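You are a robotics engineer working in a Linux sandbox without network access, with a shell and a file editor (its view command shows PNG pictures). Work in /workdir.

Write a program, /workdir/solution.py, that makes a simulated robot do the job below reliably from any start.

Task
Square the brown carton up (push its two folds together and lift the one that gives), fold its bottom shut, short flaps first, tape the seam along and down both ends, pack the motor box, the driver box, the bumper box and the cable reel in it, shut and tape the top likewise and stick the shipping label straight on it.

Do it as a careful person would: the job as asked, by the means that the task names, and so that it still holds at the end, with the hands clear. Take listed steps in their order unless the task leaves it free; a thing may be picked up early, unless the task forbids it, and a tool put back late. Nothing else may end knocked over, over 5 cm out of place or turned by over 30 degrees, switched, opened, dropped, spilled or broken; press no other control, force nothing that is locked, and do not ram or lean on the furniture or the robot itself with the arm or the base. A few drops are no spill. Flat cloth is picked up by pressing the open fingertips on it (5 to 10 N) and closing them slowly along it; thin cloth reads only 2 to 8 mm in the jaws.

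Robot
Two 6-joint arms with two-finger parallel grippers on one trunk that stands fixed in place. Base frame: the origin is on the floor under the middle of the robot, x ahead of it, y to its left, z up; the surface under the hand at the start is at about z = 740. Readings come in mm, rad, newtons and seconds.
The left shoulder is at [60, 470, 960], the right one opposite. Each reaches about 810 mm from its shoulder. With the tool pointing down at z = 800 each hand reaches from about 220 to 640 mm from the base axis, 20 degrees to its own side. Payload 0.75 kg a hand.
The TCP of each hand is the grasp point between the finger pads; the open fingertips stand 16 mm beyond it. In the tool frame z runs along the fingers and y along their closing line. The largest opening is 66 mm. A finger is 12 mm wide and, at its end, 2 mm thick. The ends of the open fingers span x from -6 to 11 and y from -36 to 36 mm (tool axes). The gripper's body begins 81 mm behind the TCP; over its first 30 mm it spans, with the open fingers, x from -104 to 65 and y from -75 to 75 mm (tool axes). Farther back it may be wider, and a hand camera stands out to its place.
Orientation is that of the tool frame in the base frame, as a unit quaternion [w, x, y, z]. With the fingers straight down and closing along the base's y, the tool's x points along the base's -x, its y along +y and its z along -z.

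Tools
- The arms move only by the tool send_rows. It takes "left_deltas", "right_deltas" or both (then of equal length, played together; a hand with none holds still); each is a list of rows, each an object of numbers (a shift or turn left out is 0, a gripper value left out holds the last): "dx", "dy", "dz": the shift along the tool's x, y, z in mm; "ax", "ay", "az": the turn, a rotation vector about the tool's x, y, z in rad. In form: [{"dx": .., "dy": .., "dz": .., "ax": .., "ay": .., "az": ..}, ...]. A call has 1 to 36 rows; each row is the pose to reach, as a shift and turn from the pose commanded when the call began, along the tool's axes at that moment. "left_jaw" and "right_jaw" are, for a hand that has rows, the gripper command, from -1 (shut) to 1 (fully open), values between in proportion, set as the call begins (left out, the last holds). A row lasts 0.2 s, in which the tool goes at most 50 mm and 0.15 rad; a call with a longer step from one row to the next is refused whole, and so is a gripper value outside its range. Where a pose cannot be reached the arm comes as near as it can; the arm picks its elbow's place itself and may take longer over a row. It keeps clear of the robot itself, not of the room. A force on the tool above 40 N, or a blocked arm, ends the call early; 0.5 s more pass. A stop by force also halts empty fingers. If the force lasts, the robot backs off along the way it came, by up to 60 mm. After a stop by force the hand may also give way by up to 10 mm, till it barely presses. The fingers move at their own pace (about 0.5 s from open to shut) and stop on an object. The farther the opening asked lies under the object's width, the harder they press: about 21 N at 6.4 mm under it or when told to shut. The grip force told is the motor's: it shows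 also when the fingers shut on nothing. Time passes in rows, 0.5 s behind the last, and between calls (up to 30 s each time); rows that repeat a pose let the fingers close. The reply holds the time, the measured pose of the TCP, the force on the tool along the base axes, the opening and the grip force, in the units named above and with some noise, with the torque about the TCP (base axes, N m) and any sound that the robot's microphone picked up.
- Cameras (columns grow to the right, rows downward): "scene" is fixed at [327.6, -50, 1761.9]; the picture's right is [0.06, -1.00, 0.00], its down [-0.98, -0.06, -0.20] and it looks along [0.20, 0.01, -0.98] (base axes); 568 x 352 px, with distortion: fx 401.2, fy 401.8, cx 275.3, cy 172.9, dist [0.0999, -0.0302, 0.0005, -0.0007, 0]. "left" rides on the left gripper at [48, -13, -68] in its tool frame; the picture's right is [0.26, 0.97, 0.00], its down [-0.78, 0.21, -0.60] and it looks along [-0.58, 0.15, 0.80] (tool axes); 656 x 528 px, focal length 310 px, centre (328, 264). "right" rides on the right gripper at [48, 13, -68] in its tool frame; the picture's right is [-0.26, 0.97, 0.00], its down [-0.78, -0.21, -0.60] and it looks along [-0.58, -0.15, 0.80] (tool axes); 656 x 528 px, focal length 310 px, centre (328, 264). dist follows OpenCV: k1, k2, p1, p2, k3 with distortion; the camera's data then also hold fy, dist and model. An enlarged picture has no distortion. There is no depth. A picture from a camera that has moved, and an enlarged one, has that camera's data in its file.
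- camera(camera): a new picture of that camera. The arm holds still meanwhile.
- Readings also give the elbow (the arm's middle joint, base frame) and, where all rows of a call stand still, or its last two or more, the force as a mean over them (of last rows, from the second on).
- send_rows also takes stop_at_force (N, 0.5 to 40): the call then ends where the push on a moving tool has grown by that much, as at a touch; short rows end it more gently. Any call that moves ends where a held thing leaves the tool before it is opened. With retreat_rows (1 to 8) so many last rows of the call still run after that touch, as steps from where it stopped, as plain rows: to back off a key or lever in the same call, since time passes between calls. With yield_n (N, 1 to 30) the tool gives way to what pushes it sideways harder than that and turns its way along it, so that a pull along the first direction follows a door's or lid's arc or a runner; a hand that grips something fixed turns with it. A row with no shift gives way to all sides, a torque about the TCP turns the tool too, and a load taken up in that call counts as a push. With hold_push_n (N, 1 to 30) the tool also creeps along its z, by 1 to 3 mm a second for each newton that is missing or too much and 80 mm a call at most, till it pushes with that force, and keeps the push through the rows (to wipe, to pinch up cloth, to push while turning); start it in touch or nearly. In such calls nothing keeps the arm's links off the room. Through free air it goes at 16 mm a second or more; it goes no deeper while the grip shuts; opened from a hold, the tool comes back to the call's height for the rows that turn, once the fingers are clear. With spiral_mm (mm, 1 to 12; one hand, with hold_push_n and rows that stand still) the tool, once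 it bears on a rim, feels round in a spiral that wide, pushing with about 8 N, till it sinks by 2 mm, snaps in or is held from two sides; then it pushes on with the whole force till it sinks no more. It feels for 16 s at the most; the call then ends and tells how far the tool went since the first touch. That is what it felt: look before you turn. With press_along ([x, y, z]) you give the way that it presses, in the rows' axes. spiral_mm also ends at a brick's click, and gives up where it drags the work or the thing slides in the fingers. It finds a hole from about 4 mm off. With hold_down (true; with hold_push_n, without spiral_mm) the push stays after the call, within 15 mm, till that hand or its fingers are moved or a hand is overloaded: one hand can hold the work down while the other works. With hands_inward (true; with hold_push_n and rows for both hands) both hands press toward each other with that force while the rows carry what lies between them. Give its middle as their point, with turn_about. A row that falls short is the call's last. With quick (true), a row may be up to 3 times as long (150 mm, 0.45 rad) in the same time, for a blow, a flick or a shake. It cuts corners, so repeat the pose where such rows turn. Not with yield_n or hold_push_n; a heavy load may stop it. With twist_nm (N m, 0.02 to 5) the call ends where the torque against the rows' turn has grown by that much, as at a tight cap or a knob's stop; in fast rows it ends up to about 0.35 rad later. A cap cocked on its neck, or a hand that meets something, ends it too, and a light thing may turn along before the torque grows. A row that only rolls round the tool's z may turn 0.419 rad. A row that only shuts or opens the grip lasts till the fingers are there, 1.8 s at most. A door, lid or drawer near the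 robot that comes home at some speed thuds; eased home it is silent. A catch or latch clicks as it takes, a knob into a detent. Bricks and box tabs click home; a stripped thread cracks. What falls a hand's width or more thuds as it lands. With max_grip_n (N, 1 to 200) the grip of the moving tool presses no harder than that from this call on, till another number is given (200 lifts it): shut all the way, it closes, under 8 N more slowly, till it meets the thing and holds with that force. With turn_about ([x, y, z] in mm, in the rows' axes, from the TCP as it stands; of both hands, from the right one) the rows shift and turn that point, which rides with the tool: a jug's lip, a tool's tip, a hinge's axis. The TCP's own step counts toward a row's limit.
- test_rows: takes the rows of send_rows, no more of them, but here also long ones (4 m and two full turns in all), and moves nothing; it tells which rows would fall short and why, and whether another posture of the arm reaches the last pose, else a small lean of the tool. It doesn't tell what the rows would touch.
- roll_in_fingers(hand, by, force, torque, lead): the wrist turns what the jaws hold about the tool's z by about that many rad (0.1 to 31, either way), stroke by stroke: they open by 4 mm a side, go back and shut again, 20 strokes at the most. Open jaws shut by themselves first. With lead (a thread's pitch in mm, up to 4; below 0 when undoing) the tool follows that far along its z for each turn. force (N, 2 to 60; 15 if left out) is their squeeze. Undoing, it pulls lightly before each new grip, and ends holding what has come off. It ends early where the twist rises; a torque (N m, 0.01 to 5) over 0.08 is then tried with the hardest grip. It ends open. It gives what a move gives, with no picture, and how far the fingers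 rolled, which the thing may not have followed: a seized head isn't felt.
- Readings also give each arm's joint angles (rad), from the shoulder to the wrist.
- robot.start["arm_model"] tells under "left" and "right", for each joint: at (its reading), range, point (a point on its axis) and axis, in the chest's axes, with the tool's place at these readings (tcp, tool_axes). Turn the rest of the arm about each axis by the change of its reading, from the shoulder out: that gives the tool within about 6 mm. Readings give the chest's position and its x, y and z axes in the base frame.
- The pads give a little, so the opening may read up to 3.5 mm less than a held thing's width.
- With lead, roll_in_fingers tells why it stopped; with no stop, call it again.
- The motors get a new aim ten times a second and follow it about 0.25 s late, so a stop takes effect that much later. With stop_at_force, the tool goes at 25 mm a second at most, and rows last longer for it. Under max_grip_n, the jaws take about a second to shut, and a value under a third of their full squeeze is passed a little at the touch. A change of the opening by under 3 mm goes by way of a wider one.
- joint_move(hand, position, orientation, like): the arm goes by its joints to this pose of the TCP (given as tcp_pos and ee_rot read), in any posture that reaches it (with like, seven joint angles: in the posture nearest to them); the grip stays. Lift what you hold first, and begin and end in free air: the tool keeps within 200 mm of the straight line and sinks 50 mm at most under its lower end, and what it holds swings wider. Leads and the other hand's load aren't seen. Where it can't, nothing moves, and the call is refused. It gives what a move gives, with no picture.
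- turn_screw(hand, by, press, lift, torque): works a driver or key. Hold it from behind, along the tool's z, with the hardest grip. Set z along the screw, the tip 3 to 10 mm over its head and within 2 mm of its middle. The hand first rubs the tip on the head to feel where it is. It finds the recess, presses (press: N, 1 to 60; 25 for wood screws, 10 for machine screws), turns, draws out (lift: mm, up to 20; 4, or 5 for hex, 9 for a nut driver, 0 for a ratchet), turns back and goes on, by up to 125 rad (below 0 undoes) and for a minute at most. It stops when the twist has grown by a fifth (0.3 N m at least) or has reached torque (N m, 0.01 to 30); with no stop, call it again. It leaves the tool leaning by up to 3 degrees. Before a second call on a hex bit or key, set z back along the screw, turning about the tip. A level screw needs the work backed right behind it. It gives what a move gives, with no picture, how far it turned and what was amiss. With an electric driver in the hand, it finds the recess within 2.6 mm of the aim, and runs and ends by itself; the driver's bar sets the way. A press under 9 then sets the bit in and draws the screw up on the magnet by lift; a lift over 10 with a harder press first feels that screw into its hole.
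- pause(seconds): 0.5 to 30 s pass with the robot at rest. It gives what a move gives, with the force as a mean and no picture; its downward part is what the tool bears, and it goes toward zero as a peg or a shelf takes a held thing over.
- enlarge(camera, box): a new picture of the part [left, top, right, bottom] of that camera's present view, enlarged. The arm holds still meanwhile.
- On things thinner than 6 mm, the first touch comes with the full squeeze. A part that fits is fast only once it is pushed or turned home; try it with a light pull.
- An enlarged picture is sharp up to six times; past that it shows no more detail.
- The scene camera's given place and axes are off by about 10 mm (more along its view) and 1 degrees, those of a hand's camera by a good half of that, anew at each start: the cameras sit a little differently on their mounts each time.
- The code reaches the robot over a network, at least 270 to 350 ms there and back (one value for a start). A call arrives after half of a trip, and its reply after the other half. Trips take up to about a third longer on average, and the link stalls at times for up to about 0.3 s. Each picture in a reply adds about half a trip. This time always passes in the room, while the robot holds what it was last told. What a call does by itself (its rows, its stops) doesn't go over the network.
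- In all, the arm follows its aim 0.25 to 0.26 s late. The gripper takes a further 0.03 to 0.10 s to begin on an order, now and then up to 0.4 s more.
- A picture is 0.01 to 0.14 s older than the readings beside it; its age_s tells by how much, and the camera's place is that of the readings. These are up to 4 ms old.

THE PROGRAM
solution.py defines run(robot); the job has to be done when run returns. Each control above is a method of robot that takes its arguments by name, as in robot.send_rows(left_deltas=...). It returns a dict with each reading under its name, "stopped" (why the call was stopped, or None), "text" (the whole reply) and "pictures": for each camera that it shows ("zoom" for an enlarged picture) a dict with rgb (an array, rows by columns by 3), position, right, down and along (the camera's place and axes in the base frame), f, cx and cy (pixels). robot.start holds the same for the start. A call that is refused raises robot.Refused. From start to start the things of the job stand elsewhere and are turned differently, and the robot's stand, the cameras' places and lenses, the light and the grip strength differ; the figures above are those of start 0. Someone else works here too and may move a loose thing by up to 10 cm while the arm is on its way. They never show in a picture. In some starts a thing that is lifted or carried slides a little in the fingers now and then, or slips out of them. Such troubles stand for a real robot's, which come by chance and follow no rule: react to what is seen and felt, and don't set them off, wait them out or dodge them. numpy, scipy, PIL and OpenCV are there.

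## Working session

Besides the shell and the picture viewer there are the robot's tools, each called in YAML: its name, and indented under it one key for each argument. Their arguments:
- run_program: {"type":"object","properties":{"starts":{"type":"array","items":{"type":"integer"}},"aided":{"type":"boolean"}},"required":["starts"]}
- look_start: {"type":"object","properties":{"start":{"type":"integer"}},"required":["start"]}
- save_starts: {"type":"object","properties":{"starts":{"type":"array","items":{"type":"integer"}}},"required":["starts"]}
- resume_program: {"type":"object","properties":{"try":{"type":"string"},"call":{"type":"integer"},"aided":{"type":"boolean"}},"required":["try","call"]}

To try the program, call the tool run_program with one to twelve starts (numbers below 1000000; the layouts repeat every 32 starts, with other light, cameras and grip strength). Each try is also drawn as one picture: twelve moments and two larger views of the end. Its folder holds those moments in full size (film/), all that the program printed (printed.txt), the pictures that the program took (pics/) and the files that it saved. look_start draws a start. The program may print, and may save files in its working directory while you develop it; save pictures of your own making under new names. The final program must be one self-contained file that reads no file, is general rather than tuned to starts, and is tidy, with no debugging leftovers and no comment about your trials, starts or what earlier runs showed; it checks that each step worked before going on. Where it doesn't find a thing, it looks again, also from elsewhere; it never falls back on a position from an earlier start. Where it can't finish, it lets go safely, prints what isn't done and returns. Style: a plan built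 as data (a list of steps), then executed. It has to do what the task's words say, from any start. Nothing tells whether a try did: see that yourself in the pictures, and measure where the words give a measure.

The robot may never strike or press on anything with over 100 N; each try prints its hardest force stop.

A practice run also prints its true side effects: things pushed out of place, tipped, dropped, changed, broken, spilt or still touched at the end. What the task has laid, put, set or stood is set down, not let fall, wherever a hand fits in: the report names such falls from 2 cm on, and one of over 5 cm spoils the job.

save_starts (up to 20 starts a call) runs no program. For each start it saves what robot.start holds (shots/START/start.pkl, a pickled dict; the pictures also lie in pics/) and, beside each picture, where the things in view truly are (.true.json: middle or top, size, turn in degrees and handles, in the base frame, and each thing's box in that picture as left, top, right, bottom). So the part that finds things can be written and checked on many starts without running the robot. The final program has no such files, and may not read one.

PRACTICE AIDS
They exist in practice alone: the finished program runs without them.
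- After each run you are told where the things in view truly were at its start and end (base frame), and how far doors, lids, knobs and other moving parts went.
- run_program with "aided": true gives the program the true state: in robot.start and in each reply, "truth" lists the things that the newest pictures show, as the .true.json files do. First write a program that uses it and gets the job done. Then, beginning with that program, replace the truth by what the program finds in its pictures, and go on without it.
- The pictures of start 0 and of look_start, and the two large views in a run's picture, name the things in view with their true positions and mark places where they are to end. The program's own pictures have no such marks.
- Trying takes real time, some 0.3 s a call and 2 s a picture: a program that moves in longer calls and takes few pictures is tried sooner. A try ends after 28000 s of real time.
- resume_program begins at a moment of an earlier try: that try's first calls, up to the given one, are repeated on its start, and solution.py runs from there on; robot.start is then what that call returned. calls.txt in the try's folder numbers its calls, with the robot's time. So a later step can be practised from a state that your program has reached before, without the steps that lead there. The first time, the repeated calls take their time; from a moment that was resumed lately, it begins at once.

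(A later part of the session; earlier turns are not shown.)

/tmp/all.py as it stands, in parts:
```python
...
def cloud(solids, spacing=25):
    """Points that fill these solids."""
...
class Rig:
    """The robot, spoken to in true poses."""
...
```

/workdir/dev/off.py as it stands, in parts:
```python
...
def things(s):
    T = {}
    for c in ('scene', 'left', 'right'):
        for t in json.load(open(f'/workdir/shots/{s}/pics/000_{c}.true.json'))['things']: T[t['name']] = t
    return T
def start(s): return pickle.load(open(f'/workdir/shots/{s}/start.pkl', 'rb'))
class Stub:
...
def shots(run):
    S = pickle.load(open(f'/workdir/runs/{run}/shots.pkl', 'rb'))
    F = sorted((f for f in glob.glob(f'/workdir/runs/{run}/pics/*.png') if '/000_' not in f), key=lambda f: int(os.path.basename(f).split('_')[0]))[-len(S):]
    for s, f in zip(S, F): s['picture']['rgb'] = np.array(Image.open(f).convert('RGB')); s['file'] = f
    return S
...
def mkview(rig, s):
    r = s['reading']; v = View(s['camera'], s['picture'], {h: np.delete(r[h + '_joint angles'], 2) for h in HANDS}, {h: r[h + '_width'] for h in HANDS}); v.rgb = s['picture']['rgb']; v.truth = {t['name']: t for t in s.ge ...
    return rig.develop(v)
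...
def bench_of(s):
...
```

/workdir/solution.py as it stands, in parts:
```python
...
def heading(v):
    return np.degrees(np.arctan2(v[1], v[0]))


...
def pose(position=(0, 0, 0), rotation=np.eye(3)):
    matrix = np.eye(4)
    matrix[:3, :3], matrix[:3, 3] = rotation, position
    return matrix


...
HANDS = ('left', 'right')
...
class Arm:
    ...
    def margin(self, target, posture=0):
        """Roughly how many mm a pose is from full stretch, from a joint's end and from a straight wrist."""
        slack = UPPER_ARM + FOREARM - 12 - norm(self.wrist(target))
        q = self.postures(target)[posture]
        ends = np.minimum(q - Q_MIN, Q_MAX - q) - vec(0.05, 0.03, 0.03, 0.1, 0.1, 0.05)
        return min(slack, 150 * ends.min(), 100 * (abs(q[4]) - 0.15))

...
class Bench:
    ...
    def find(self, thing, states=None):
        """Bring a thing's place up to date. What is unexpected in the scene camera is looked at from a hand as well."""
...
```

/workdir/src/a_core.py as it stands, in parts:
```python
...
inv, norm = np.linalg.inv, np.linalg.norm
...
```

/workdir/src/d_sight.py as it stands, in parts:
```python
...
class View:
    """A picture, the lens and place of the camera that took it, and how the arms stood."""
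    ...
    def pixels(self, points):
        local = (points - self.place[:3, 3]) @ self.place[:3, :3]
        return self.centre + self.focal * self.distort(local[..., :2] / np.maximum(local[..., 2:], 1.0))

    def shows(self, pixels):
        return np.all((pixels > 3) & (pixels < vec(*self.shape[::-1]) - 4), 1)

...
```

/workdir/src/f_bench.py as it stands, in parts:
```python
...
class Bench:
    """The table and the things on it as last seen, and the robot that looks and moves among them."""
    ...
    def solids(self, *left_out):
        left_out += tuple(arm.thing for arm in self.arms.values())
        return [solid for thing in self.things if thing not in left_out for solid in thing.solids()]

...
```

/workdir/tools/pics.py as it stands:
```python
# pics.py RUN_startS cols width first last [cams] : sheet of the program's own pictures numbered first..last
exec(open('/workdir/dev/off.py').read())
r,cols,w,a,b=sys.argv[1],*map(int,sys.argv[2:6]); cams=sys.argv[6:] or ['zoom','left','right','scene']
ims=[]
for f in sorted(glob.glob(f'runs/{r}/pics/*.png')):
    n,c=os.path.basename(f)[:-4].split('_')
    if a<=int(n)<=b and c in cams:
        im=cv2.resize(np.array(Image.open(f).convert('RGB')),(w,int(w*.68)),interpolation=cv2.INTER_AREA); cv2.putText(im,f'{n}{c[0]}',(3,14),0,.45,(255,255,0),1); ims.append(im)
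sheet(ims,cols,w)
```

save_starts:
  starts: [2048,2049,2050,2051,2052,2053,2054,2055,2056,2057,2058,2059,2060,2061,2062,2063,2064,2065,2066,2067]

```text
shots/2048: start.pkl, pics/000_scene.true.json, pics/000_right.true.json, pics/000_left.true.json
shots/2049: start.pkl, pics/000_scene.true.json, pics/000_right.true.json, pics/000_left.true.json
shots/2050: start.pkl, pics/000_scene.true.json, pics/000_right.true.json, pics/000_left.true.json
shots/2051: start.pkl, pics/000_scene.true.json, pics/000_right.true.json, pics/000_left.true.json
shots/2052: start.pkl, pics/000_scene.true.json, pics/000_right.true.json, pics/000_left.true.json
shots/2053: start.pkl, pics/000_scene.true.json, pics/000_right.true.json, pics/000_left.true.json
shots/2054: start.pkl, pics/000_scene.true.json, pics/000_right.true.json, pics/000_left.true.json
shots/2055: start.pkl, pics/000_scene.true.json, pics/000_right.true.json, pics/000_left.true.json
shots/2056: start.pkl, pics/000_scene.true.json, pics/000_right.true.json, pics/000_left.true.json
shots/2057: start.pkl, pics/000_scene.true.json, pics/000_right.true.json, pics/000_left.true.json
shots/2058: start.pkl, pics/000_scene.true.json, pics/000_right.true.json, pics/000_left.true.json
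shots/2059: start.pkl, pics/000_scene.true.json, pics/000_right.true.json, pics/000_left.true.json
shots/2060: start.pkl, pics/000_scene.true.json, pics/000_right.true.json, pics/000_left.true.json
shots/2061: start.pkl, pics/000_scene.true.json, pics/000_right.true.json, pics/000_left.true.json
shots/2062: start.pkl, pics/000_scene.true.json, pics/000_right.true.json, pics/000_left.true.json
shots/2063: start.pkl, pics/000_scene.true.json, pics/000_right.true.json, pics/000_left.true.json
shots/2064: start.pkl, pics/000_scene.true.json, pics/000_right.true.json, pics/000_left.true.json
shots/2065: start.pkl, pics/000_scene.true.json, pics/000_right.true.json, pics/000_left.true.json
shots/2066: start.pkl, pics/000_scene.true.json, pics/000_right.true.json, pics/000_left.true.json
shots/2067: start.pkl, pics/000_scene.true.json, pics/000_right.true.json, pics/000_left.true.json
```

```bash
cd /workdir && cat > tools/vis.py <<'E'
# vis.py : for all saved starts, how much of each thing the scene camera shows
exec(open('/workdir/dev/off.py').read())
L={}
for f in sorted(glob.glob('runs/0[6-9]*_start*/marks.pkl')):
    M=pickle.load(open(f,'rb'))
    if 1 in M: L[int(f.split('start')[1].split('/')[0])%32]=pickle.loads(M[1])['things']
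b=Bench(Rig(Stub(start(0)))); T={t.name:t for t in (b.carton,b.leaflet,b.feeder,b.gun,*b.goods.values())}
J={int(f.split('/')[1]):f for f in glob.glob('shots/*/pics/000_scene.json')}
ran={int(f.split('start')[1].split('/')[0]):f for f in glob.glob('runs/0[7-9]*_start*/pics/000_scene.json')+glob.glob('runs/1*_start*/pics/000_scene.json')}; J.update(ran)
print(len(J),len(L))
for s,f in sorted(J.items()):
    if s<int(sys.argv[1]): continue
    p=json.load(open(f)); p['rgb']=np.zeros((352,568,3),np.uint8); v=View('scene',p,None,None); o=''
    for n,t in T.items():
        t.place,t.form=L[s%32][n]; fr=v.shows(v.pixels(cloud(t.solids()))).mean()
        if fr<{'leaflet':.35,'tape gun':.3,'brown carton':.85}.get(n,.8): o+=f' {n}:{fr:.2f}'
    d=v.place[:3,3]-(450,-150,740); el=np.degrees(np.arcsin(d[2]/norm(d))); sc=norm(d)/p['f']
    if el<38 or sc>4: o+=f' el{el:.0f} {sc:.1f}mm/px'
    if o: print(s,'ran' if s in ran else '',np.int32(v.place[:3,3]),o)
E
python3 tools/vis.py 0
```

```text
188 32
42 ran [ 281   29 1811]  el77 4.1mm/px
96 ran [ -188 -1340  1675]  el35 3.5mm/px
125 ran [ 267 -245 1698]  tape gun:0.24
150 ran [ 115  727 1411]  el36 2.9mm/px
1065 ran [ 278 -684 1511]  tape gun:0.18
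```

```bash
cd /workdir && cat > /tmp/u.py <<'E'
exec(open('/workdir/dev/off.py').read())
S=shots('091_start1044'); s=[s for s in S if s['n']<=38][-1]; s['state']=pickle.load(open('runs/091_start1044/marks.pkl','rb'))[1]
b,v=bench_of(s); hands=[mkview(b.rig,s) for s in S if s['camera'] in HANDS]; scene=mkview(b.rig,S[0])
blank=copy(scene); blank.colours=scene.colours*0; blank.shades=scene.shades*0+1
b.park=lambda *a:None; b.go=lambda **k:print('   go',{h:(np.int32(p[:3,3]),round(b.arms[h].margin(p))) for h,p in k.items() if h in HANDS})
order=iter([hands[i] for i in (2,-1,4,6,8,0,1,3)])
b.rig.view=lambda c,box=None: blank if c=='scene' else next(order)
old=b.recognise
def rec(t,v,*a): r=old(t,v,*a); print(v.camera,round(r,2),np.int32(t.middle),round(heading(t.place[:,0]))); return r
b.recognise=rec
print(b.gun.middle); b.gun.place=pose((520,60,769)); b.things.remove(b.gun); t=time.time(); b.find(b.gun); print(b.gun.middle,time.time()-t)
E
python3 /tmp/u.py; grep -n "overlook" src/*.py | cut -c1-120; cat src/[a-y]_*.py > solution.py && mkdir -p dev/bak/src093 && cp src/*.py dev/bak/src093/ && python3 tools/smoke.py 091_start1044
```

```text
[ 474.3 -441.2  769. ]
scene -0.35 [519  60 769] 0
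scene -0.35 [519  60 769] 0
   go {'left': (array([ 401,  130, 1040], dtype=int32), 96)}
left -0.17 [524  47 769] -3
   go {'left': (array([ 397,  275, 1038], dtype=int32), 108)}
right 0.89 [ 475 -441  769] 3
[ 475.1 -441.2  769. ] 0.5411157608032227
src/f_bench.py:121:    def overlook(self, place):
src/f_bench.py:141:        yield self.overlook(thing.place), 300 + norm(thing.middle - last)
src/f_bench.py:143:            view = self.overlook(pose(point))
src/f_bench.py:147:                yield self.overlook(thing.place), 300 + norm(thing.middle - last)
Done.
```

run_program:
  starts: [1065,1044,1089,1091,1092,1095,1099,1101,1104,1105,1106,1109]

```text
start 1065: the program ran to its end; ended at 1396 s after 553 calls; force stops 0; side effects: none; picture: runs/094_start1065/film.png
truly, at the start (base frame, mm): motor box middle [349.0, 224.0, 759.0], turned 94.0 degrees; brown carton inside top [490.0, -142.0, 818.0], turned -109.0 degrees; driver box middle [342.0, 88.0, 751.0], turned -38.0 degrees; bumper box middle [367.0, -35.0, 756.0], turned -123.0 degrees; cable reel middle [477.0, 56.0, 757.0], turned -6.0 degrees; shipping label middle [567.0, 125.0, 815.0], turned -93.0 degrees; brown carton back bottom flap middle [399.0, -269.0, 751.0], turned to 0.0 degrees (shut 90.0, open 0.0); brown carton right bottom flap middle [391.0, -304.0, 744.0], turned to -0.0 degrees (shut 90.0, open 0.0); brown carton back wall middle [481.0, -298.0, 751.0], turned to 178.0 degrees (shut 90.0, open 0.0); brown carton front bottom flap middle [448.0, -128.0, 742.0], turned to 0.0 degrees (shut 90.0, open 0.0); brown carton right wall middle [469.0, -331.0, 744.0], turned to 2.0 degrees (shut 90.0, open 0.0); brown carton left bottom flap middle [463.0,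 -96.0, 748.0], turned to 0.0 degrees (shut 90.0, open 0.0); brown carton left wall middle [541.0, -123.0, 748.0], turned to 2.0 degrees (shut 90.0, open 0.0); brown carton back top flap middle [562.0, -326.0, 751.0], turned to 0.0 degrees (shut 90.0, open 0.0); brown carton right top flap middle [547.0, -358.0, 744.0], turned to -0.0 degrees (shut 90.0, open 0.0); brown carton front top flap middle [611.0, -184.0, 742.0], turned to 0.0 degrees (shut 90.0, open 0.0)
truly, at the end (base frame, mm): brown carton middle [403.0, -165.0, 790.0], turned 135.0 degrees; shipping label middle [438.0, -128.0, 840.0], turned -134.0 degrees
truly, parts that move: brown carton back bottom flap turns from 90 (shut) to 0 (open) degrees: 0 at the start, -3.7 to 90.4 on the way, 90 at the end; brown carton right bottom flap turns from 90 (shut) to 0 (open) degrees: -0 at the start, -0 to 150.3 on the way, 89.7 at the end; brown carton back wall turns from 90 (shut) to 0 (open) degrees: 178 at the start, 45 to 178 on the way, 92.5 at the end; brown carton front bottom flap turns from 90 (shut) to 0 (open) degrees: 0 at the start, -0.1 to 90.3 on the way, 90 at the end; brown carton right wall turns from 90 (shut) to 0 (open) degrees: 2 at the start, 2 to 135 on the way, 87.5 at the end; brown carton left bottom flap turns from 90 (shut) to 0 (open) degrees: 0 at the start, 0 to 148.5 on the way, 89.7 at the end; brown carton left wall turns from 90 (shut) to 0 (open) degrees: 2 at the start, 2 to 135 on the way, 87.5 at the end; brown carton back top flap turns from 90 (shut) to 0 (open) degrees: 0 at the start, -1.4 to 90.4 on the way, 90.2 at the end
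Could not pack the driver box: the driver box is not in the carton
Could not pack the driver box: the driver box is not where it should be
Could not pack the driver box: the driver box is not where it should be
Done.

start 1044: the program ran to its end; ended at 1074 s after 449 calls; force stops 0; side effects: none; picture: runs/094_start1044/film.png
truly, at the start (base frame, mm): brown carton middle [484.0, -126.0, 742.0], turned -96.0 degrees; motor box middle [304.0, -25.0, 759.0], turned -155.0 degrees; brown carton inside top [442.0, -122.0, 818.0], turned -96.0 degrees; driver box middle [316.0, 115.0, 751.0], turned -16.0 degrees; bumper box middle [424.0, 240.0, 756.0], turned 80.0 degrees; cable reel middle [428.0, 93.0, 757.0], turned -180.0 degrees; shipping label middle [578.0, 196.0, 815.0], turned -124.0 degrees; brown carton back bottom flap middle [381.0, -266.0, 751.0], turned to 0.0 degrees (shut 90.0, open 0.0); brown carton front bottom flap middle [398.0, -117.0, 742.0], turned to 0.0 degrees (shut 90.0, open 0.0); brown carton back wall middle [467.0, -275.0, 751.0], turned to 178.0 degrees (shut 90.0, open 0.0); brown carton left bottom flap middle [406.0, -82.0, 748.0], turned to 0.0 degrees (shut 90.0, open 0.0); brown carton left wall middle [488.0, -91.0, 748.0], turned to 2.0 degrees (shut 90.0, open 0.0); label feeder middle [599.0, 181.0, 777.0], turned -124.0 degrees; brown carton back top flap middle [553.0, -285.0, 751.0], turned to 0.0 degrees (shut 90.0, open 0.0); brown carton front top flap middle [570.0, -136.0, 742.0], turned to 0.0 degrees (shut 90.0, open 0.0); brown carton left top flap middle [570.0, -100.0, 748.0], turned to 0.0 degrees (shut 90.0, open 0.0)
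truly, at the end (base frame, mm): brown carton middle [399.0, -166.0, 790.0], turned 136.0 degrees; shipping label middle [430.0, -132.0, 840.0], turned -134.0 degrees; red tape gun middle [436.0, -451.0, 769.0], turned 7.0 degrees
truly, parts that move: brown carton back bottom flap turns from 90 (shut) to 0 (open) degrees: 0 at the start, -4.5 to 90.4 on the way, 90 at the end; brown carton front bottom flap turns from 90 (shut) to 0 (open) degrees: 0 at the start, -0.1 to 90.4 on the way, 90 at the end; brown carton back wall turns from 90 (shut) to 0 (open) degrees: 178 at the start, 45 to 178 on the way, 92 at the end; brown carton left bottom flap turns from 90 (shut) to 0 (open) degrees: 0 at the start, 0 to 154.4 on the way, 89.7 at the end; brown carton left wall turns from 90 (shut) to 0 (open) degrees: 2 at the start, 2 to 135 on the way, 88 at the end; brown carton back top flap turns from 90 (shut) to 0 (open) degrees: 0 at the start, -0.8 to 90.4 on the way, 90.2 at the end; brown carton front top flap turns from 90 (shut) to 0 (open) degrees: 0 at the start, 0 to 90.3 on the way, 90.2 at the end; brown carton left top flap turns from 90 (shut) to 0 (open) degrees: 0 at the start, -0.6 to 150.2 on the way, 90.2 at the end
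Done.

start 1089: the program ran to its end; ended at 1028 s after 408 calls; force stops 0; side effects: none; picture: runs/094_start1089/film.png
truly, at the start (base frame, mm): brown carton middle [404.0, -21.0, 742.0], turned -110.0 degrees; motor box middle [377.0, 185.0, 759.0], turned 93.0 degrees; brown carton inside top [364.0, -7.0, 818.0], turned -110.0 degrees; driver box middle [396.0, 359.0, 751.0], turned 94.0 degrees; bumper box middle [485.0, 225.0, 756.0], turned 64.0 degrees; cable reel middle [498.0, 357.0, 757.0], turned 57.0 degrees; shipping label middle [580.0, 177.0, 815.0], turned -97.0 degrees; brown carton front bottom flap middle [322.0, 8.0, 742.0], turned to 0.0 degrees (shut 90.0, open 0.0); brown carton left bottom flap middle [338.0, 40.0, 748.0], turned to 0.0 degrees (shut 90.0, open 0.0); brown carton back bottom flap middle [272.0, -133.0, 751.0], turned to 0.0 degrees (shut 90.0, open 0.0); brown carton left wall middle [415.0, 12.0, 748.0], turned to 2.0 degrees (shut 90.0, open 0.0); brown carton back wall middle [353.0, -162.0, 751.0], turned to 178.0 degrees (shut 90.0, open 0.0); label feeder middle [606.0, 174.0, 777.0], turned -97.0 degrees; brown carton left top flap middle [493.0, -16.0, 748.0], turned to 0.0 degrees (shut 90.0, open 0.0); brown carton front top flap middle [485.0, -50.0, 742.0], turned to 0.0 degrees (shut 90.0, open 0.0); brown carton back top flap middle [435.0, -191.0, 751.0], turned to 0.0 degrees (shut 90.0, open 0.0)
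truly, at the end (base frame, mm): brown carton middle [402.0, -173.0, 790.0], turned 136.0 degrees; shipping label middle [436.0, -135.0, 840.0], turned -134.0 degrees; red tape gun middle [488.0, -436.0, 769.0], turned -18.0 degrees
truly, parts that move: brown carton front bottom flap turns from 90 (shut) to 0 (open) degrees: 0 at the start, -0.1 to 90.4 on the way, 90 at the end; brown carton left bottom flap turns from 90 (shut) to 0 (open) degrees: 0 at the start, 0 to 151.5 on the way, 89.7 at the end; brown carton back bottom flap turns from 90 (shut) to 0 (open) degrees: 0 at the start, -4.9 to 90.4 on the way, 90 at the end; brown carton left wall turns from 90 (shut) to 0 (open) degrees: 2 at the start, 2 to 135 on the way, 87.6 at the end; brown carton back wall turns from 90 (shut) to 0 (open) degrees: 178 at the start, 45 to 178 on the way, 92.4 at the end; brown carton left top flap turns from 90 (shut) to 0 (open) degrees: 0 at the start, -1 to 149.4 on the way, 89.9 at the end; brown carton front top flap turns from 90 (shut) to 0 (open) degrees: 0 at the start, -0.7 to 90.4 on the way, 90.2 at the end; brown carton back top flap turns from 90 (shut) to 0 (open) degrees: 0 at the start, -3.1 to 90.4 on the way, 90.2 at the end
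Done.

start 1091: the program ran to its end; ended at 1049 s after 416 calls; force stops 0; side effects: none; picture: runs/094_start1091/film.png
truly, at the start (base frame, mm): brown carton middle [420.0, -75.0, 742.0], turned -90.0 degrees; motor box middle [325.0, 77.0, 759.0], turned 145.0 degrees; brown carton inside top [378.0, -75.0, 818.0], turned -90.0 degrees; driver box middle [357.0, 299.0, 751.0], turned 76.0 degrees; bumper box middle [463.0, 85.0, 756.0], turned -173.0 degrees; cable reel middle [446.0, 312.0, 757.0], turned -106.0 degrees; shipping label middle [550.0, 150.0, 815.0], turned -90.0 degrees; brown carton left bottom flap middle [338.0, -40.0, 748.0], turned to 0.0 degrees (shut 90.0, open 0.0); brown carton front bottom flap middle [334.0, -75.0, 742.0], turned to 0.0 degrees (shut 90.0, open 0.0); brown carton left wall middle [420.0, -40.0, 748.0], turned to 2.0 degrees (shut 90.0, open 0.0); brown carton back bottom flap middle [334.0, -225.0, 751.0], turned to 0.0 degrees (shut 90.0, open 0.0); label feeder middle [576.0, 150.0, 777.0], turned -90.0 degrees; brown carton back wall middle [420.0, -225.0, 751.0], turned to 178.0 degrees (shut 90.0, open 0.0); brown carton left top flap middle [502.0, -40.0, 748.0], turned to 0.0 degrees (shut 90.0, open 0.0); brown carton front top flap middle [506.0, -75.0, 742.0], turned to 0.0 degrees (shut 90.0, open 0.0); brown carton back top flap middle [506.0, -225.0, 751.0], turned to 0.0 degrees (shut 90.0, open 0.0)
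truly, at the end (base frame, mm): brown carton middle [389.0, -169.0, 790.0], turned 134.0 degrees; shipping label middle [426.0, -132.0, 840.0], turned -135.0 degrees; red tape gun middle [453.0, -462.0, 769.0], turned 5.0 degrees
truly, parts that move: brown carton left bottom flap turns from 90 (shut) to 0 (open) degrees: 0 at the start, 0 to 147.3 on the way, 89.7 at the end; brown carton front bottom flap turns from 90 (shut) to 0 (open) degrees: 0 at the start, -0.1 to 90.4 on the way, 90 at the end; brown carton left wall turns from 90 (shut) to 0 (open) degrees: 2 at the start, 2 to 135 on the way, 87.6 at the end; brown carton back bottom flap turns from 90 (shut) to 0 (open) degrees: 0 at the start, -3.6 to 90.4 on the way, 90 at the end; brown carton back wall turns from 90 (shut) to 0 (open) degrees: 178 at the start, 45 to 178 on the way, 92.4 at the end; brown carton left top flap turns from 90 (shut) to 0 (open) degrees: 0 at the start, -1.3 to 152.4 on the way, 92.2 at the end; brown carton front top flap turns from 90 (shut) to 0 (open) degrees: 0 at the start, -0.2 to 90.4 on the way, 90.3 at the end; brown carton back top flap turns from 90 (shut) to 0 (open) degrees: 0 at the start, -1.9 to 90.4 on the way, 90.2 at the end
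Done.

start 1092: the program ran to its end; ended at 1036 s after 418 calls; force stops 0; side effects: none; picture: runs/094_start1092/film.png
truly, at the start (base frame, mm): motor box middle [534.0, 266.0, 759.0], turned 73.0 degrees; brown carton inside top [478.0, -125.0, 818.0], turned -90.0 degrees; driver box middle [648.0, 217.0, 751.0], turned -110.0 degrees; bumper box middle [522.0, 163.0, 756.0], turned 138.0 degrees; cable reel middle [453.0, 265.0, 757.0], turned 107.0 degrees; shipping label middle [650.0, 100.0, 815.0], turned -90.0 degrees; brown carton left bottom flap middle [438.0, -90.0, 748.0], turned to 0.0 degrees (shut 90.0, open 0.0); brown carton front bottom flap middle [434.0, -125.0, 742.0], turned to 0.0 degrees (shut 90.0, open 0.0); brown carton left wall middle [520.0, -90.0, 748.0], turned to 2.0 degrees (shut 90.0, open 0.0); brown carton back bottom flap middle [434.0, -275.0, 751.0], turned to 0.0 degrees (shut 90.0, open 0.0); brown carton back wall middle [520.0, -275.0, 751.0], turned to 178.0 degrees (shut 90.0, open 0.0); brown carton left top flap middle [602.0, -90.0, 748.0], turned to 0.0 degrees (shut 90.0, open 0.0); brown carton front top flap middle [606.0, -125.0, 742.0], turned to 0.0 degrees (shut 90.0, open 0.0); brown carton back top flap middle [606.0, -275.0, 751.0], turned to 0.0 degrees (shut 90.0, open 0.0)
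truly, at the end (base frame, mm): brown carton middle [400.0, -189.0, 790.0], turned 140.0 degrees; shipping label middle [428.0, -150.0, 840.0], turned -130.0 degrees
truly, parts that move: brown carton left bottom flap turns from 90 (shut) to 0 (open) degrees: 0 at the start, 0 to 148.9 on the way, 89.7 at the end; brown carton front bottom flap turns from 90 (shut) to 0 (open) degrees: 0 at the start, -0.1 to 90.3 on the way, 90 at the end; brown carton left wall turns from 90 (shut) to 0 (open) degrees: 2 at the start, 2 to 135 on the way, 87.4 at the end; brown carton back bottom flap turns from 90 (shut) to 0 (open) degrees: 0 at the start, -4.3 to 90.3 on the way, 90 at the end; brown carton back wall turns from 90 (shut) to 0 (open) degrees: 178 at the start, 45 to 178 on the way, 92.6 at the end; brown carton left top flap turns from 90 (shut) to 0 (open) degrees: 0 at the start, -0.8 to 151.2 on the way, 91.3 at the end; brown carton front top flap turns from 90 (shut) to 0 (open) degrees: 0 at the start, 0 to 90.4 on the way, 90.2 at the end; brown carton back top flap turns from 90 (shut) to 0 (open) degrees: 0 at the start, -1.3 to 90.3 on the way, 90.2 at the end
Done.

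start 1095: the program ran to its end; ended at 1003 s after 407 calls; force stops 0; side effects: none; picture: runs/094_start1095/film.png
truly, at the start (base frame, mm): brown carton middle [379.0, -99.0, 742.0], turned -52.0 degrees; motor box middle [317.0, 98.0, 759.0], turned -18.0 degrees; brown carton inside top [346.0, -125.0, 818.0], turned -52.0 degrees; driver box middle [366.0, 340.0, 751.0], turned -110.0 degrees; bumper box middle [490.0, 86.0, 756.0], turned 65.0 degrees; cable reel middle [452.0, 341.0, 757.0], turned 164.0 degrees; shipping label middle [593.0, 175.0, 815.0], turned -93.0 degrees; brown carton left wall middle [357.0, -71.0, 748.0], turned to 2.0 degrees (shut 90.0, open 0.0); brown carton left bottom flap middle [292.0, -122.0, 748.0], turned to 0.0 degrees (shut 90.0, open 0.0); brown carton front bottom flap middle [311.0, -152.0, 742.0], turned to 0.0 degrees (shut 90.0, open 0.0); brown carton left top flap middle [422.0, -20.0, 748.0], turned to 0.0 degrees (shut 90.0, open 0.0); brown carton front top flap middle [447.0, -46.0, 742.0], turned to 0.0 degrees (shut 90.0, open 0.0); brown carton back wall middle [472.0, -217.0, 751.0], turned to 178.0 degrees (shut 90.0, open 0.0); brown carton back bottom flap middle [404.0, -270.0, 751.0], turned to 0.0 degrees (shut 90.0, open 0.0); brown carton back top flap middle [539.0, -164.0, 751.0], turned to 0.0 degrees (shut 90.0, open 0.0); label feeder middle [619.0, 174.0, 777.0], turned -93.0 degrees
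truly, at the end (base frame, mm): brown carton middle [394.0, -172.0, 790.0], turned 135.0 degrees; shipping label middle [426.0, -136.0, 840.0], turned -135.0 degrees; red tape gun middle [421.0, -506.0, 769.0], turned 13.0 degrees
truly, parts that move: brown carton left wall turns from 90 (shut) to 0 (open) degrees: 2 at the start, 2 to 135 on the way, 87.4 at the end; brown carton left bottom flap turns from 90 (shut) to 0 (open) degrees: 0 at the start, 0 to 150.5 on the way, 89.7 at the end; brown carton front bottom flap turns from 90 (shut) to 0 (open) degrees: 0 at the start, -0.1 to 90.3 on the way, 90 at the end; brown carton left top flap turns from 90 (shut) to 0 (open) degrees: 0 at the start, -1.4 to 151.8 on the way, 91.6 at the end; brown carton front top flap turns from 90 (shut) to 0 (open) degrees: 0 at the start, -0.3 to 90.4 on the way, 90.3 at the end; brown carton back wall turns from 90 (shut) to 0 (open) degrees: 178 at the start, 45 to 178 on the way, 92.6 at the end; brown carton back bottom flap turns from 90 (shut) to 0 (open) degrees: 0 at the start, -5.7 to 90.3 on the way, 90 at the end; brown carton back top flap turns from 90 (shut) to 0 (open) degrees: 0 at the start, -0.7 to 90.4 on the way, 90.2 at the end
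Could not pack the bumper box: the bumper box is not where it should be
Done.

start 1099: the program ran to its end; ended at 1080 s after 435 calls; force stops 0; side effects: none; picture: runs/094_start1099/film.png
truly, at the start (base frame, mm): brown carton middle [425.0, -65.0, 742.0], turned -60.0 degrees; motor box middle [305.0, 196.0, 759.0], turned -43.0 degrees; brown carton inside top [388.0, -86.0, 818.0], turned -60.0 degrees; driver box middle [467.0, 248.0, 751.0], turned -47.0 degrees; bumper box middle [317.0, 107.0, 756.0], turned 173.0 degrees; cable reel middle [596.0, 25.0, 757.0], turned 38.0 degrees; shipping label middle [581.0, 142.0, 815.0], turned -93.0 degrees; brown carton left bottom flap middle [336.0, -75.0, 748.0], turned to 0.0 degrees (shut 90.0, open 0.0); brown carton front bottom flap middle [350.0, -108.0, 742.0], turned to 0.0 degrees (shut 90.0, open 0.0); brown carton left top flap middle [479.0, 7.0, 748.0], turned to 0.0 degrees (shut 90.0, open 0.0); brown carton left wall middle [407.0, -34.0, 748.0], turned to 2.0 degrees (shut 90.0, open 0.0); brown carton back bottom flap middle [425.0, -238.0, 751.0], turned to 0.0 degrees (shut 90.0, open 0.0); label feeder middle [607.0, 141.0, 777.0], turned -93.0 degrees; brown carton front top flap middle [500.0, -22.0, 742.0], turned to 0.0 degrees (shut 90.0, open 0.0); brown carton back wall middle [500.0, -195.0, 751.0], turned to 178.0 degrees (shut 90.0, open 0.0); brown carton back top flap middle [574.0, -151.0, 751.0], turned to 0.0 degrees (shut 90.0, open 0.0)
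truly, at the end (base frame, mm): brown carton middle [391.0, -177.0, 790.0], turned 137.0 degrees; shipping label middle [424.0, -140.0, 840.0], turned -133.0 degrees; red tape gun middle [429.0, -456.0, 769.0], turned -8.0 degrees
truly, parts that move: brown carton left bottom flap turns from 90 (shut) to 0 (open) degrees: 0 at the start, 0 to 150.7 on the way, 89.7 at the end; brown carton front bottom flap turns from 90 (shut) to 0 (open) degrees: 0 at the start, -0.1 to 90.3 on the way, 90 at the end; brown carton left top flap turns from 90 (shut) to 0 (open) degrees: 0 at the start, -1.1 to 148.8 on the way, 89.9 at the end; brown carton left wall turns from 90 (shut) to 0 (open) degrees: 2 at the start, 2 to 135 on the way, 88.2 at the end; brown carton back bottom flap turns from 90 (shut) to 0 (open) degrees: 0 at the start, -5.4 to 90.3 on the way, 90 at the end; brown carton front top flap turns from 90 (shut) to 0 (open) degrees: 0 at the start, -0.4 to 90.3 on the way, 90.2 at the end; brown carton back wall turns from 90 (shut) to 0 (open) degrees: 178 at the start, 45 to 178 on the way, 91.8 at the end; brown carton back top flap turns from 90 (shut) to 0 (open) degrees: 0 at the start, -1.9 to 90.3 on the way, 90.2 at the end
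Could not pack the cable reel: the fingers have missed the cable reel
Done.

start 1101: the program ran to its end; ended at 1026 s after 417 calls; force stops 0; side effects: none; picture: runs/094_start1101/film.png
truly, at the start (base frame, mm): brown carton middle [469.0, -71.0, 742.0], turned -79.0 degrees; motor box middle [413.0, 168.0, 759.0], turned -177.0 degrees; brown carton inside top [428.0, -79.0, 818.0], turned -79.0 degrees; driver box middle [528.0, 318.0, 751.0], turned 66.0 degrees; bumper box middle [531.0, 220.0, 756.0], turned -152.0 degrees; cable reel middle [529.0, 114.0, 757.0], turned 119.0 degrees; shipping label middle [683.0, 199.0, 815.0], turned -113.0 degrees; brown carton left bottom flap middle [382.0, -52.0, 748.0], turned to 0.0 degrees (shut 90.0, open 0.0); brown carton front bottom flap middle [384.0, -87.0, 742.0], turned to 0.0 degrees (shut 90.0, open 0.0); brown carton left wall middle [463.0, -36.0, 748.0], turned to 2.0 degrees (shut 90.0, open 0.0); brown carton back bottom flap middle [412.0, -234.0, 751.0], turned to 0.0 degrees (shut 90.0, open 0.0); brown carton left top flap middle [544.0, -21.0, 748.0], turned to 0.0 degrees (shut 90.0, open 0.0); brown carton back wall middle [497.0, -218.0, 751.0], turned to 178.0 degrees (shut 90.0, open 0.0); brown carton front top flap middle [554.0, -55.0, 742.0], turned to 0.0 degrees (shut 90.0, open 0.0)
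truly, at the end (base frame, mm): brown carton middle [400.0, -173.0, 790.0], turned 136.0 degrees; shipping label middle [431.0, -136.0, 840.0], turned -134.0 degrees
truly, parts that move: brown carton left bottom flap turns from 90 (shut) to 0 (open) degrees: 0 at the start, 0 to 152.6 on the way, 89.7 at the end; brown carton front bottom flap turns from 90 (shut) to 0 (open) degrees: 0 at the start, -0.1 to 90.4 on the way, 90 at the end; brown carton left wall turns from 90 (shut) to 0 (open) degrees: 2 at the start, 2 to 135 on the way, 87.4 at the end; brown carton back bottom flap turns from 90 (shut) to 0 (open) degrees: 0 at the start, -2.7 to 90.4 on the way, 90 at the end; brown carton left top flap turns from 90 (shut) to 0 (open) degrees: 0 at the start, -1.2 to 151.1 on the way, 90.7 at the end; brown carton back wall turns from 90 (shut) to 0 (open) degrees: 178 at the start, 45 to 178 on the way, 92.6 at the end; brown carton front top flap turns from 90 (shut) to 0 (open) degrees: 0 at the start, -0.5 to 90.4 on the way, 90.2 at the end; brown carton back top flap turns from 90 (shut) to 0 (open) degrees: 0 at the start, -2 to 90.4 on the way, 90.2 at the end
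Could not clear the way: the cable reel is not where it should be
Done.

start 1104: the program ran to its end; ended at 998 s after 392 calls; force stops 0; side effects: none; picture: runs/094_start1104/film.png
truly, at the start (base frame, mm): brown carton middle [485.0, -91.0, 742.0], turned -82.0 degrees; motor box middle [455.0, 283.0, 759.0], turned -120.0 degrees; brown carton inside top [443.0, -97.0, 818.0], turned -82.0 degrees; driver box middle [343.0, 216.0, 751.0], turned -173.0 degrees; bumper box middle [425.0, 89.0, 756.0], turned -88.0 degrees; cable reel middle [518.0, 178.0, 757.0], turned -144.0 degrees; shipping label middle [639.0, 117.0, 815.0], turned -73.0 degrees; brown carton left bottom flap middle [398.0, -68.0, 748.0], turned to 0.0 degrees (shut 90.0, open 0.0); brown carton front bottom flap middle [399.0, -103.0, 742.0], turned to 0.0 degrees (shut 90.0, open 0.0); brown carton left wall middle [480.0, -57.0, 748.0], turned to 2.0 degrees (shut 90.0, open 0.0); brown carton back bottom flap middle [420.0, -252.0, 751.0], turned to 0.0 degrees (shut 90.0, open 0.0); label feeder middle [663.0, 125.0, 777.0], turned -73.0 degrees; brown carton left top flap middle [561.0, -45.0, 748.0], turned to 0.0 degrees (shut 90.0, open 0.0); brown carton back wall middle [505.0, -240.0, 751.0], turned to 178.0 degrees (shut 90.0, open 0.0); brown carton front top flap middle [570.0, -80.0, 742.0], turned to 0.0 degrees (shut 90.0, open 0.0); brown carton back top flap middle [591.0, -228.0, 751.0], turned to 0.0 degrees (shut 90.0, open 0.0)
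truly, at the end (base frame, mm): brown carton middle [394.0, -179.0, 790.0], turned 137.0 degrees; shipping label middle [427.0, -138.0, 840.0], turned -132.0 degrees; red tape gun middle [491.0, -528.0, 769.0], turned -2.0 degrees
truly, parts that move: brown carton left bottom flap turns from 90 (shut) to 0 (open) degrees: 0 at the start, 0 to 153.6 on the way, 89.7 at the end; brown carton front bottom flap turns from 90 (shut) to 0 (open) degrees: 0 at the start, -0.1 to 90.4 on the way, 90 at the end; brown carton left wall turns from 90 (shut) to 0 (open) degrees: 2 at the start, 2 to 135 on the way, 87.4 at the end; brown carton back bottom flap turns from 90 (shut) to 0 (open) degrees: 0 at the start, -4.2 to 90.4 on the way, 90 at the end; brown carton left top flap turns from 90 (shut) to 0 (open) degrees: 0 at the start, -0.7 to 150.6 on the way, 90.4 at the end; brown carton back wall turns from 90 (shut) to 0 (open) degrees: 178 at the start, 45 to 178 on the way, 92.6 at the end; brown carton front top flap turns from 90 (shut) to 0 (open) degrees: 0 at the start, 0 to 90.3 on the way, 90.2 at the end; brown carton back top flap turns from 90 (shut) to 0 (open) degrees: 0 at the start, -0.3 to 90.3 on the way, 90.2 at the end
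Done.

start 1105: the program ran to its end; ended at 1014 s after 408 calls; force stops 0; side effects: none; picture: runs/094_start1105/film.png
truly, at the start (base frame, mm): brown carton middle [436.0, -45.0, 742.0], turned -107.0 degrees; motor box middle [353.0, 147.0, 759.0], turned 111.0 degrees; brown carton inside top [395.0, -33.0, 818.0], turned -107.0 degrees; driver box middle [357.0, 241.0, 751.0], turned -12.0 degrees; bumper box middle [454.0, 151.0, 756.0], turned -95.0 degrees; cable reel middle [411.0, 404.0, 757.0], turned -97.0 degrees; shipping label middle [550.0, 284.0, 815.0], turned -113.0 degrees; brown carton left bottom flap middle [367.0, 12.0, 748.0], turned to 0.0 degrees (shut 90.0, open 0.0); brown carton front bottom flap middle [353.0, -20.0, 742.0], turned to 0.0 degrees (shut 90.0, open 0.0); brown carton back bottom flap middle [309.0, -164.0, 751.0], turned to 0.0 degrees (shut 90.0, open 0.0); brown carton left wall middle [446.0, -12.0, 748.0], turned to 2.0 degrees (shut 90.0, open 0.0); brown carton back wall middle [392.0, -189.0, 751.0], turned to 178.0 degrees (shut 90.0, open 0.0); label feeder middle [574.0, 274.0, 777.0], turned -113.0 degrees; brown carton left top flap middle [525.0, -36.0, 748.0], turned to 0.0 degrees (shut 90.0, open 0.0); brown carton front top flap middle [518.0, -71.0, 742.0], turned to 0.0 degrees (shut 90.0, open 0.0); brown carton back top flap middle [474.0, -214.0, 751.0], turned to 0.0 degrees (shut 90.0, open 0.0)
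truly, at the end (base frame, mm): brown carton middle [392.0, -172.0, 790.0], turned 134.0 degrees; shipping label middle [427.0, -135.0, 840.0], turned -137.0 degrees; red tape gun middle [431.0, -410.0, 769.0], turned 15.0 degrees
truly, parts that move: brown carton left bottom flap turns from 90 (shut) to 0 (open) degrees: 0 at the start, 0 to 151.4 on the way, 89.7 at the end; brown carton front bottom flap turns from 90 (shut) to 0 (open) degrees: 0 at the start, -0.1 to 90.3 on the way, 90 at the end; brown carton back bottom flap turns from 90 (shut) to 0 (open) degrees: 0 at the start, -5.2 to 90.4 on the way, 90 at the end; brown carton left wall turns from 90 (shut) to 0 (open) degrees: 2 at the start, 2 to 135 on the way, 87.4 at the end; brown carton back wall turns from 90 (shut) to 0 (open) degrees: 178 at the start, 45 to 178 on the way, 92.6 at the end; brown carton left top flap turns from 90 (shut) to 0 (open) degrees: 0 at the start, -0.7 to 152 on the way, 91.2 at the end; brown carton front top flap turns from 90 (shut) to 0 (open) degrees: 0 at the start, -0.2 to 90.4 on the way, 90.3 at the end; brown carton back top flap turns from 90 (shut) to 0 (open) degrees: 0 at the start, -1.6 to 90.4 on the way, 90.2 at the end
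Done.

start 1106: the program ran to its end; ended at 1027 s after 401 calls; force stops 0; side effects: none; picture: runs/094_start1106/film.png
truly, at the start (base frame, mm): brown carton middle [355.0, -120.0, 742.0], turned -87.0 degrees; motor box middle [412.0, 231.0, 759.0], turned 98.0 degrees; brown carton inside top [313.0, -123.0, 818.0], turned -87.0 degrees; driver box middle [322.0, 254.0, 751.0], turned 73.0 degrees; bumper box middle [315.0, 65.0, 756.0], turned -49.0 degrees; cable reel middle [457.0, 355.0, 757.0], turned 58.0 degrees; shipping label middle [562.0, 135.0, 815.0], turned -87.0 degrees; brown carton left wall middle [353.0, -85.0, 748.0], turned to 2.0 degrees (shut 90.0, open 0.0); brown carton left bottom flap middle [271.0, -90.0, 748.0], turned to 0.0 degrees (shut 90.0, open 0.0); brown carton front bottom flap middle [269.0, -125.0, 742.0], turned to 0.0 degrees (shut 90.0, open 0.0); brown carton left top flap middle [436.0, -81.0, 748.0], turned to 0.0 degrees (shut 90.0, open 0.0); brown carton front top flap middle [441.0, -115.0, 742.0], turned to 0.0 degrees (shut 90.0, open 0.0); brown carton back wall middle [364.0, -270.0, 751.0], turned to 178.0 degrees (shut 90.0, open 0.0); brown carton back bottom flap middle [278.0, -275.0, 751.0], turned to 0.0 degrees (shut 90.0, open 0.0); brown carton back top flap middle [450.0, -265.0, 751.0], turned to 0.0 degrees (shut 90.0, open 0.0); label feeder middle [588.0, 137.0, 777.0], turned -87.0 degrees
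truly, at the end (base frame, mm): brown carton middle [352.0, -183.0, 790.0], turned 131.0 degrees; shipping label middle [388.0, -147.0, 840.0], turned -138.0 degrees; red tape gun middle [435.0, -512.0, 769.0], turned 7.0 degrees
truly, parts that move: brown carton left wall turns from 90 (shut) to 0 (open) degrees: 2 at the start, 2 to 135 on the way, 87.5 at the end; brown carton left bottom flap turns from 90 (shut) to 0 (open) degrees: 0 at the start, -1.1 to 148.9 on the way, 89.7 at the end; brown carton front bottom flap turns from 90 (shut) to 0 (open) degrees: 0 at the start, -0.5 to 90.3 on the way, 90 at the end; brown carton left top flap turns from 90 (shut) to 0 (open) degrees: 0 at the start, -1.3 to 149.3 on the way, 89.9 at the end; brown carton front top flap turns from 90 (shut) to 0 (open) degrees: 0 at the start, 0 to 90.3 on the way, 90.2 at the end; brown carton back wall turns from 90 (shut) to 0 (open) degrees: 178 at the start, 45 to 178 on the way, 92.5 at the end; brown carton back bottom flap turns from 90 (shut) to 0 (open) degrees: 0 at the start, -4.4 to 90.3 on the way, 90 at the end; brown carton back top flap turns from 90 (shut) to 0 (open) degrees: 0 at the start, -1.4 to 90.3 on the way, 90.2 at the end
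Could not square the carton up: the fingers have missed the lower flap
Done.

start 1109: the program ran to its end; ended at 1077 s after 424 calls; force stops 0; side effects: none; picture: runs/094_start1109/film.png
truly, at the start (base frame, mm): brown carton middle [406.0, -153.0, 742.0], turned -61.0 degrees; motor box middle [339.0, 78.0, 759.0], turned -15.0 degrees; brown carton inside top [369.0, -174.0, 818.0], turned -61.0 degrees; driver box middle [386.0, 276.0, 751.0], turned 25.0 degrees; bumper box middle [614.0, -43.0, 756.0], turned 69.0 degrees; cable reel middle [448.0, 54.0, 757.0], turned 92.0 degrees; shipping label middle [646.0, 94.0, 815.0], turned -90.0 degrees; brown carton left wall middle [389.0, -123.0, 748.0], turned to 2.0 degrees (shut 90.0, open 0.0); brown carton left bottom flap middle [317.0, -163.0, 748.0], turned to 0.0 degrees (shut 90.0, open 0.0); brown carton front bottom flap middle [331.0, -196.0, 742.0], turned to 0.0 degrees (shut 90.0, open 0.0); brown carton left top flap middle [461.0, -82.0, 748.0], turned to 0.0 degrees (shut 90.0, open 0.0); brown carton front top flap middle [481.0, -111.0, 742.0], turned to 0.0 degrees (shut 90.0, open 0.0); brown carton back wall middle [480.0, -284.0, 751.0], turned to 178.0 degrees (shut 90.0, open 0.0); brown carton back bottom flap middle [405.0, -326.0, 751.0], turned to 0.0 degrees (shut 90.0, open 0.0); brown carton back top flap middle [555.0, -241.0, 751.0], turned to 0.0 degrees (shut 90.0, open 0.0); label feeder middle [672.0, 94.0, 777.0], turned -90.0 degrees
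truly, at the end (base frame, mm): brown carton middle [390.0, -183.0, 790.0], turned 138.0 degrees; shipping label middle [422.0, -146.0, 840.0], turned -132.0 degrees; red tape gun middle [532.0, -523.0, 769.0], turned 32.0 degrees
truly, parts that move: brown carton left wall turns from 90 (shut) to 0 (open) degrees: 2 at the start, 2 to 135 on the way, 87.8 at the end; brown carton left bottom flap turns from 90 (shut) to 0 (open) degrees: 0 at the start, 0 to 150 on the way, 89.7 at the end; brown carton front bottom flap turns from 90 (shut) to 0 (open) degrees: 0 at the start, -0.1 to 90.3 on the way, 90 at the end; brown carton left top flap turns from 90 (shut) to 0 (open) degrees: 0 at the start, 0 to 152.1 on the way, 91.4 at the end; brown carton front top flap turns from 90 (shut) to 0 (open) degrees: 0 at the start, 0 to 90.4 on the way, 90.2 at the end; brown carton back wall turns from 90 (shut) to 0 (open) degrees: 178 at the start, 45 to 178 on the way, 92.2 at the end; brown carton back bottom flap turns from 90 (shut) to 0 (open) degrees: 0 at the start, -5 to 90.3 on the way, 90 at the end; brown carton back top flap turns from 90 (shut) to 0 (open) degrees: 0 at the start, -1.8 to 90.4 on the way, 90.2 at the end
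Done.
```

```bash
cd /workdir; ls runs/094_start1065/pics/*.png | xargs -n1 basename | sed 's/.png//;s/_zoom/z/;s/_left/l/;s/_right/r/;s/_scene/s/' | tr '\n' ' ' | cut -c300-; python3 tools/pics.py 094_start1065 7 185 305 425
```

```text
 206z 207z 208z 209z 211r 218r 221z 225z 226r 255z 257l 258r 261z 262z 265z 283z 284z 285z 287s 288z 290l 292z 294s 295z 297l 301l 306z 307l 313z 314z 315z 317s 318z 320l 322z 324s 325z 327l 331l 337z 338l 344z 346s 347z 350r 354l 361z 362z 365s 366z 368l 370z 372s 373z 375l 379l 385z 386z 388s 389z 391l 393z 395s 396z 398l 402l 408z 409z 411s 412z 414l 417l 420l 422z 423z 424z 427l 434z 435l 440z 441z 442z 444s 445z 447l 449z 451s 452z 454l 458l 463z 464l 469z 470z 473z 482z 485z 500z 501z 504z 516z 517z 518z 521z 530z 531z 532z 533z 535r 542r 545z 549z 550r 577z 579l 580r 582z 589z 590z 593z 604z 605z 607z 
```

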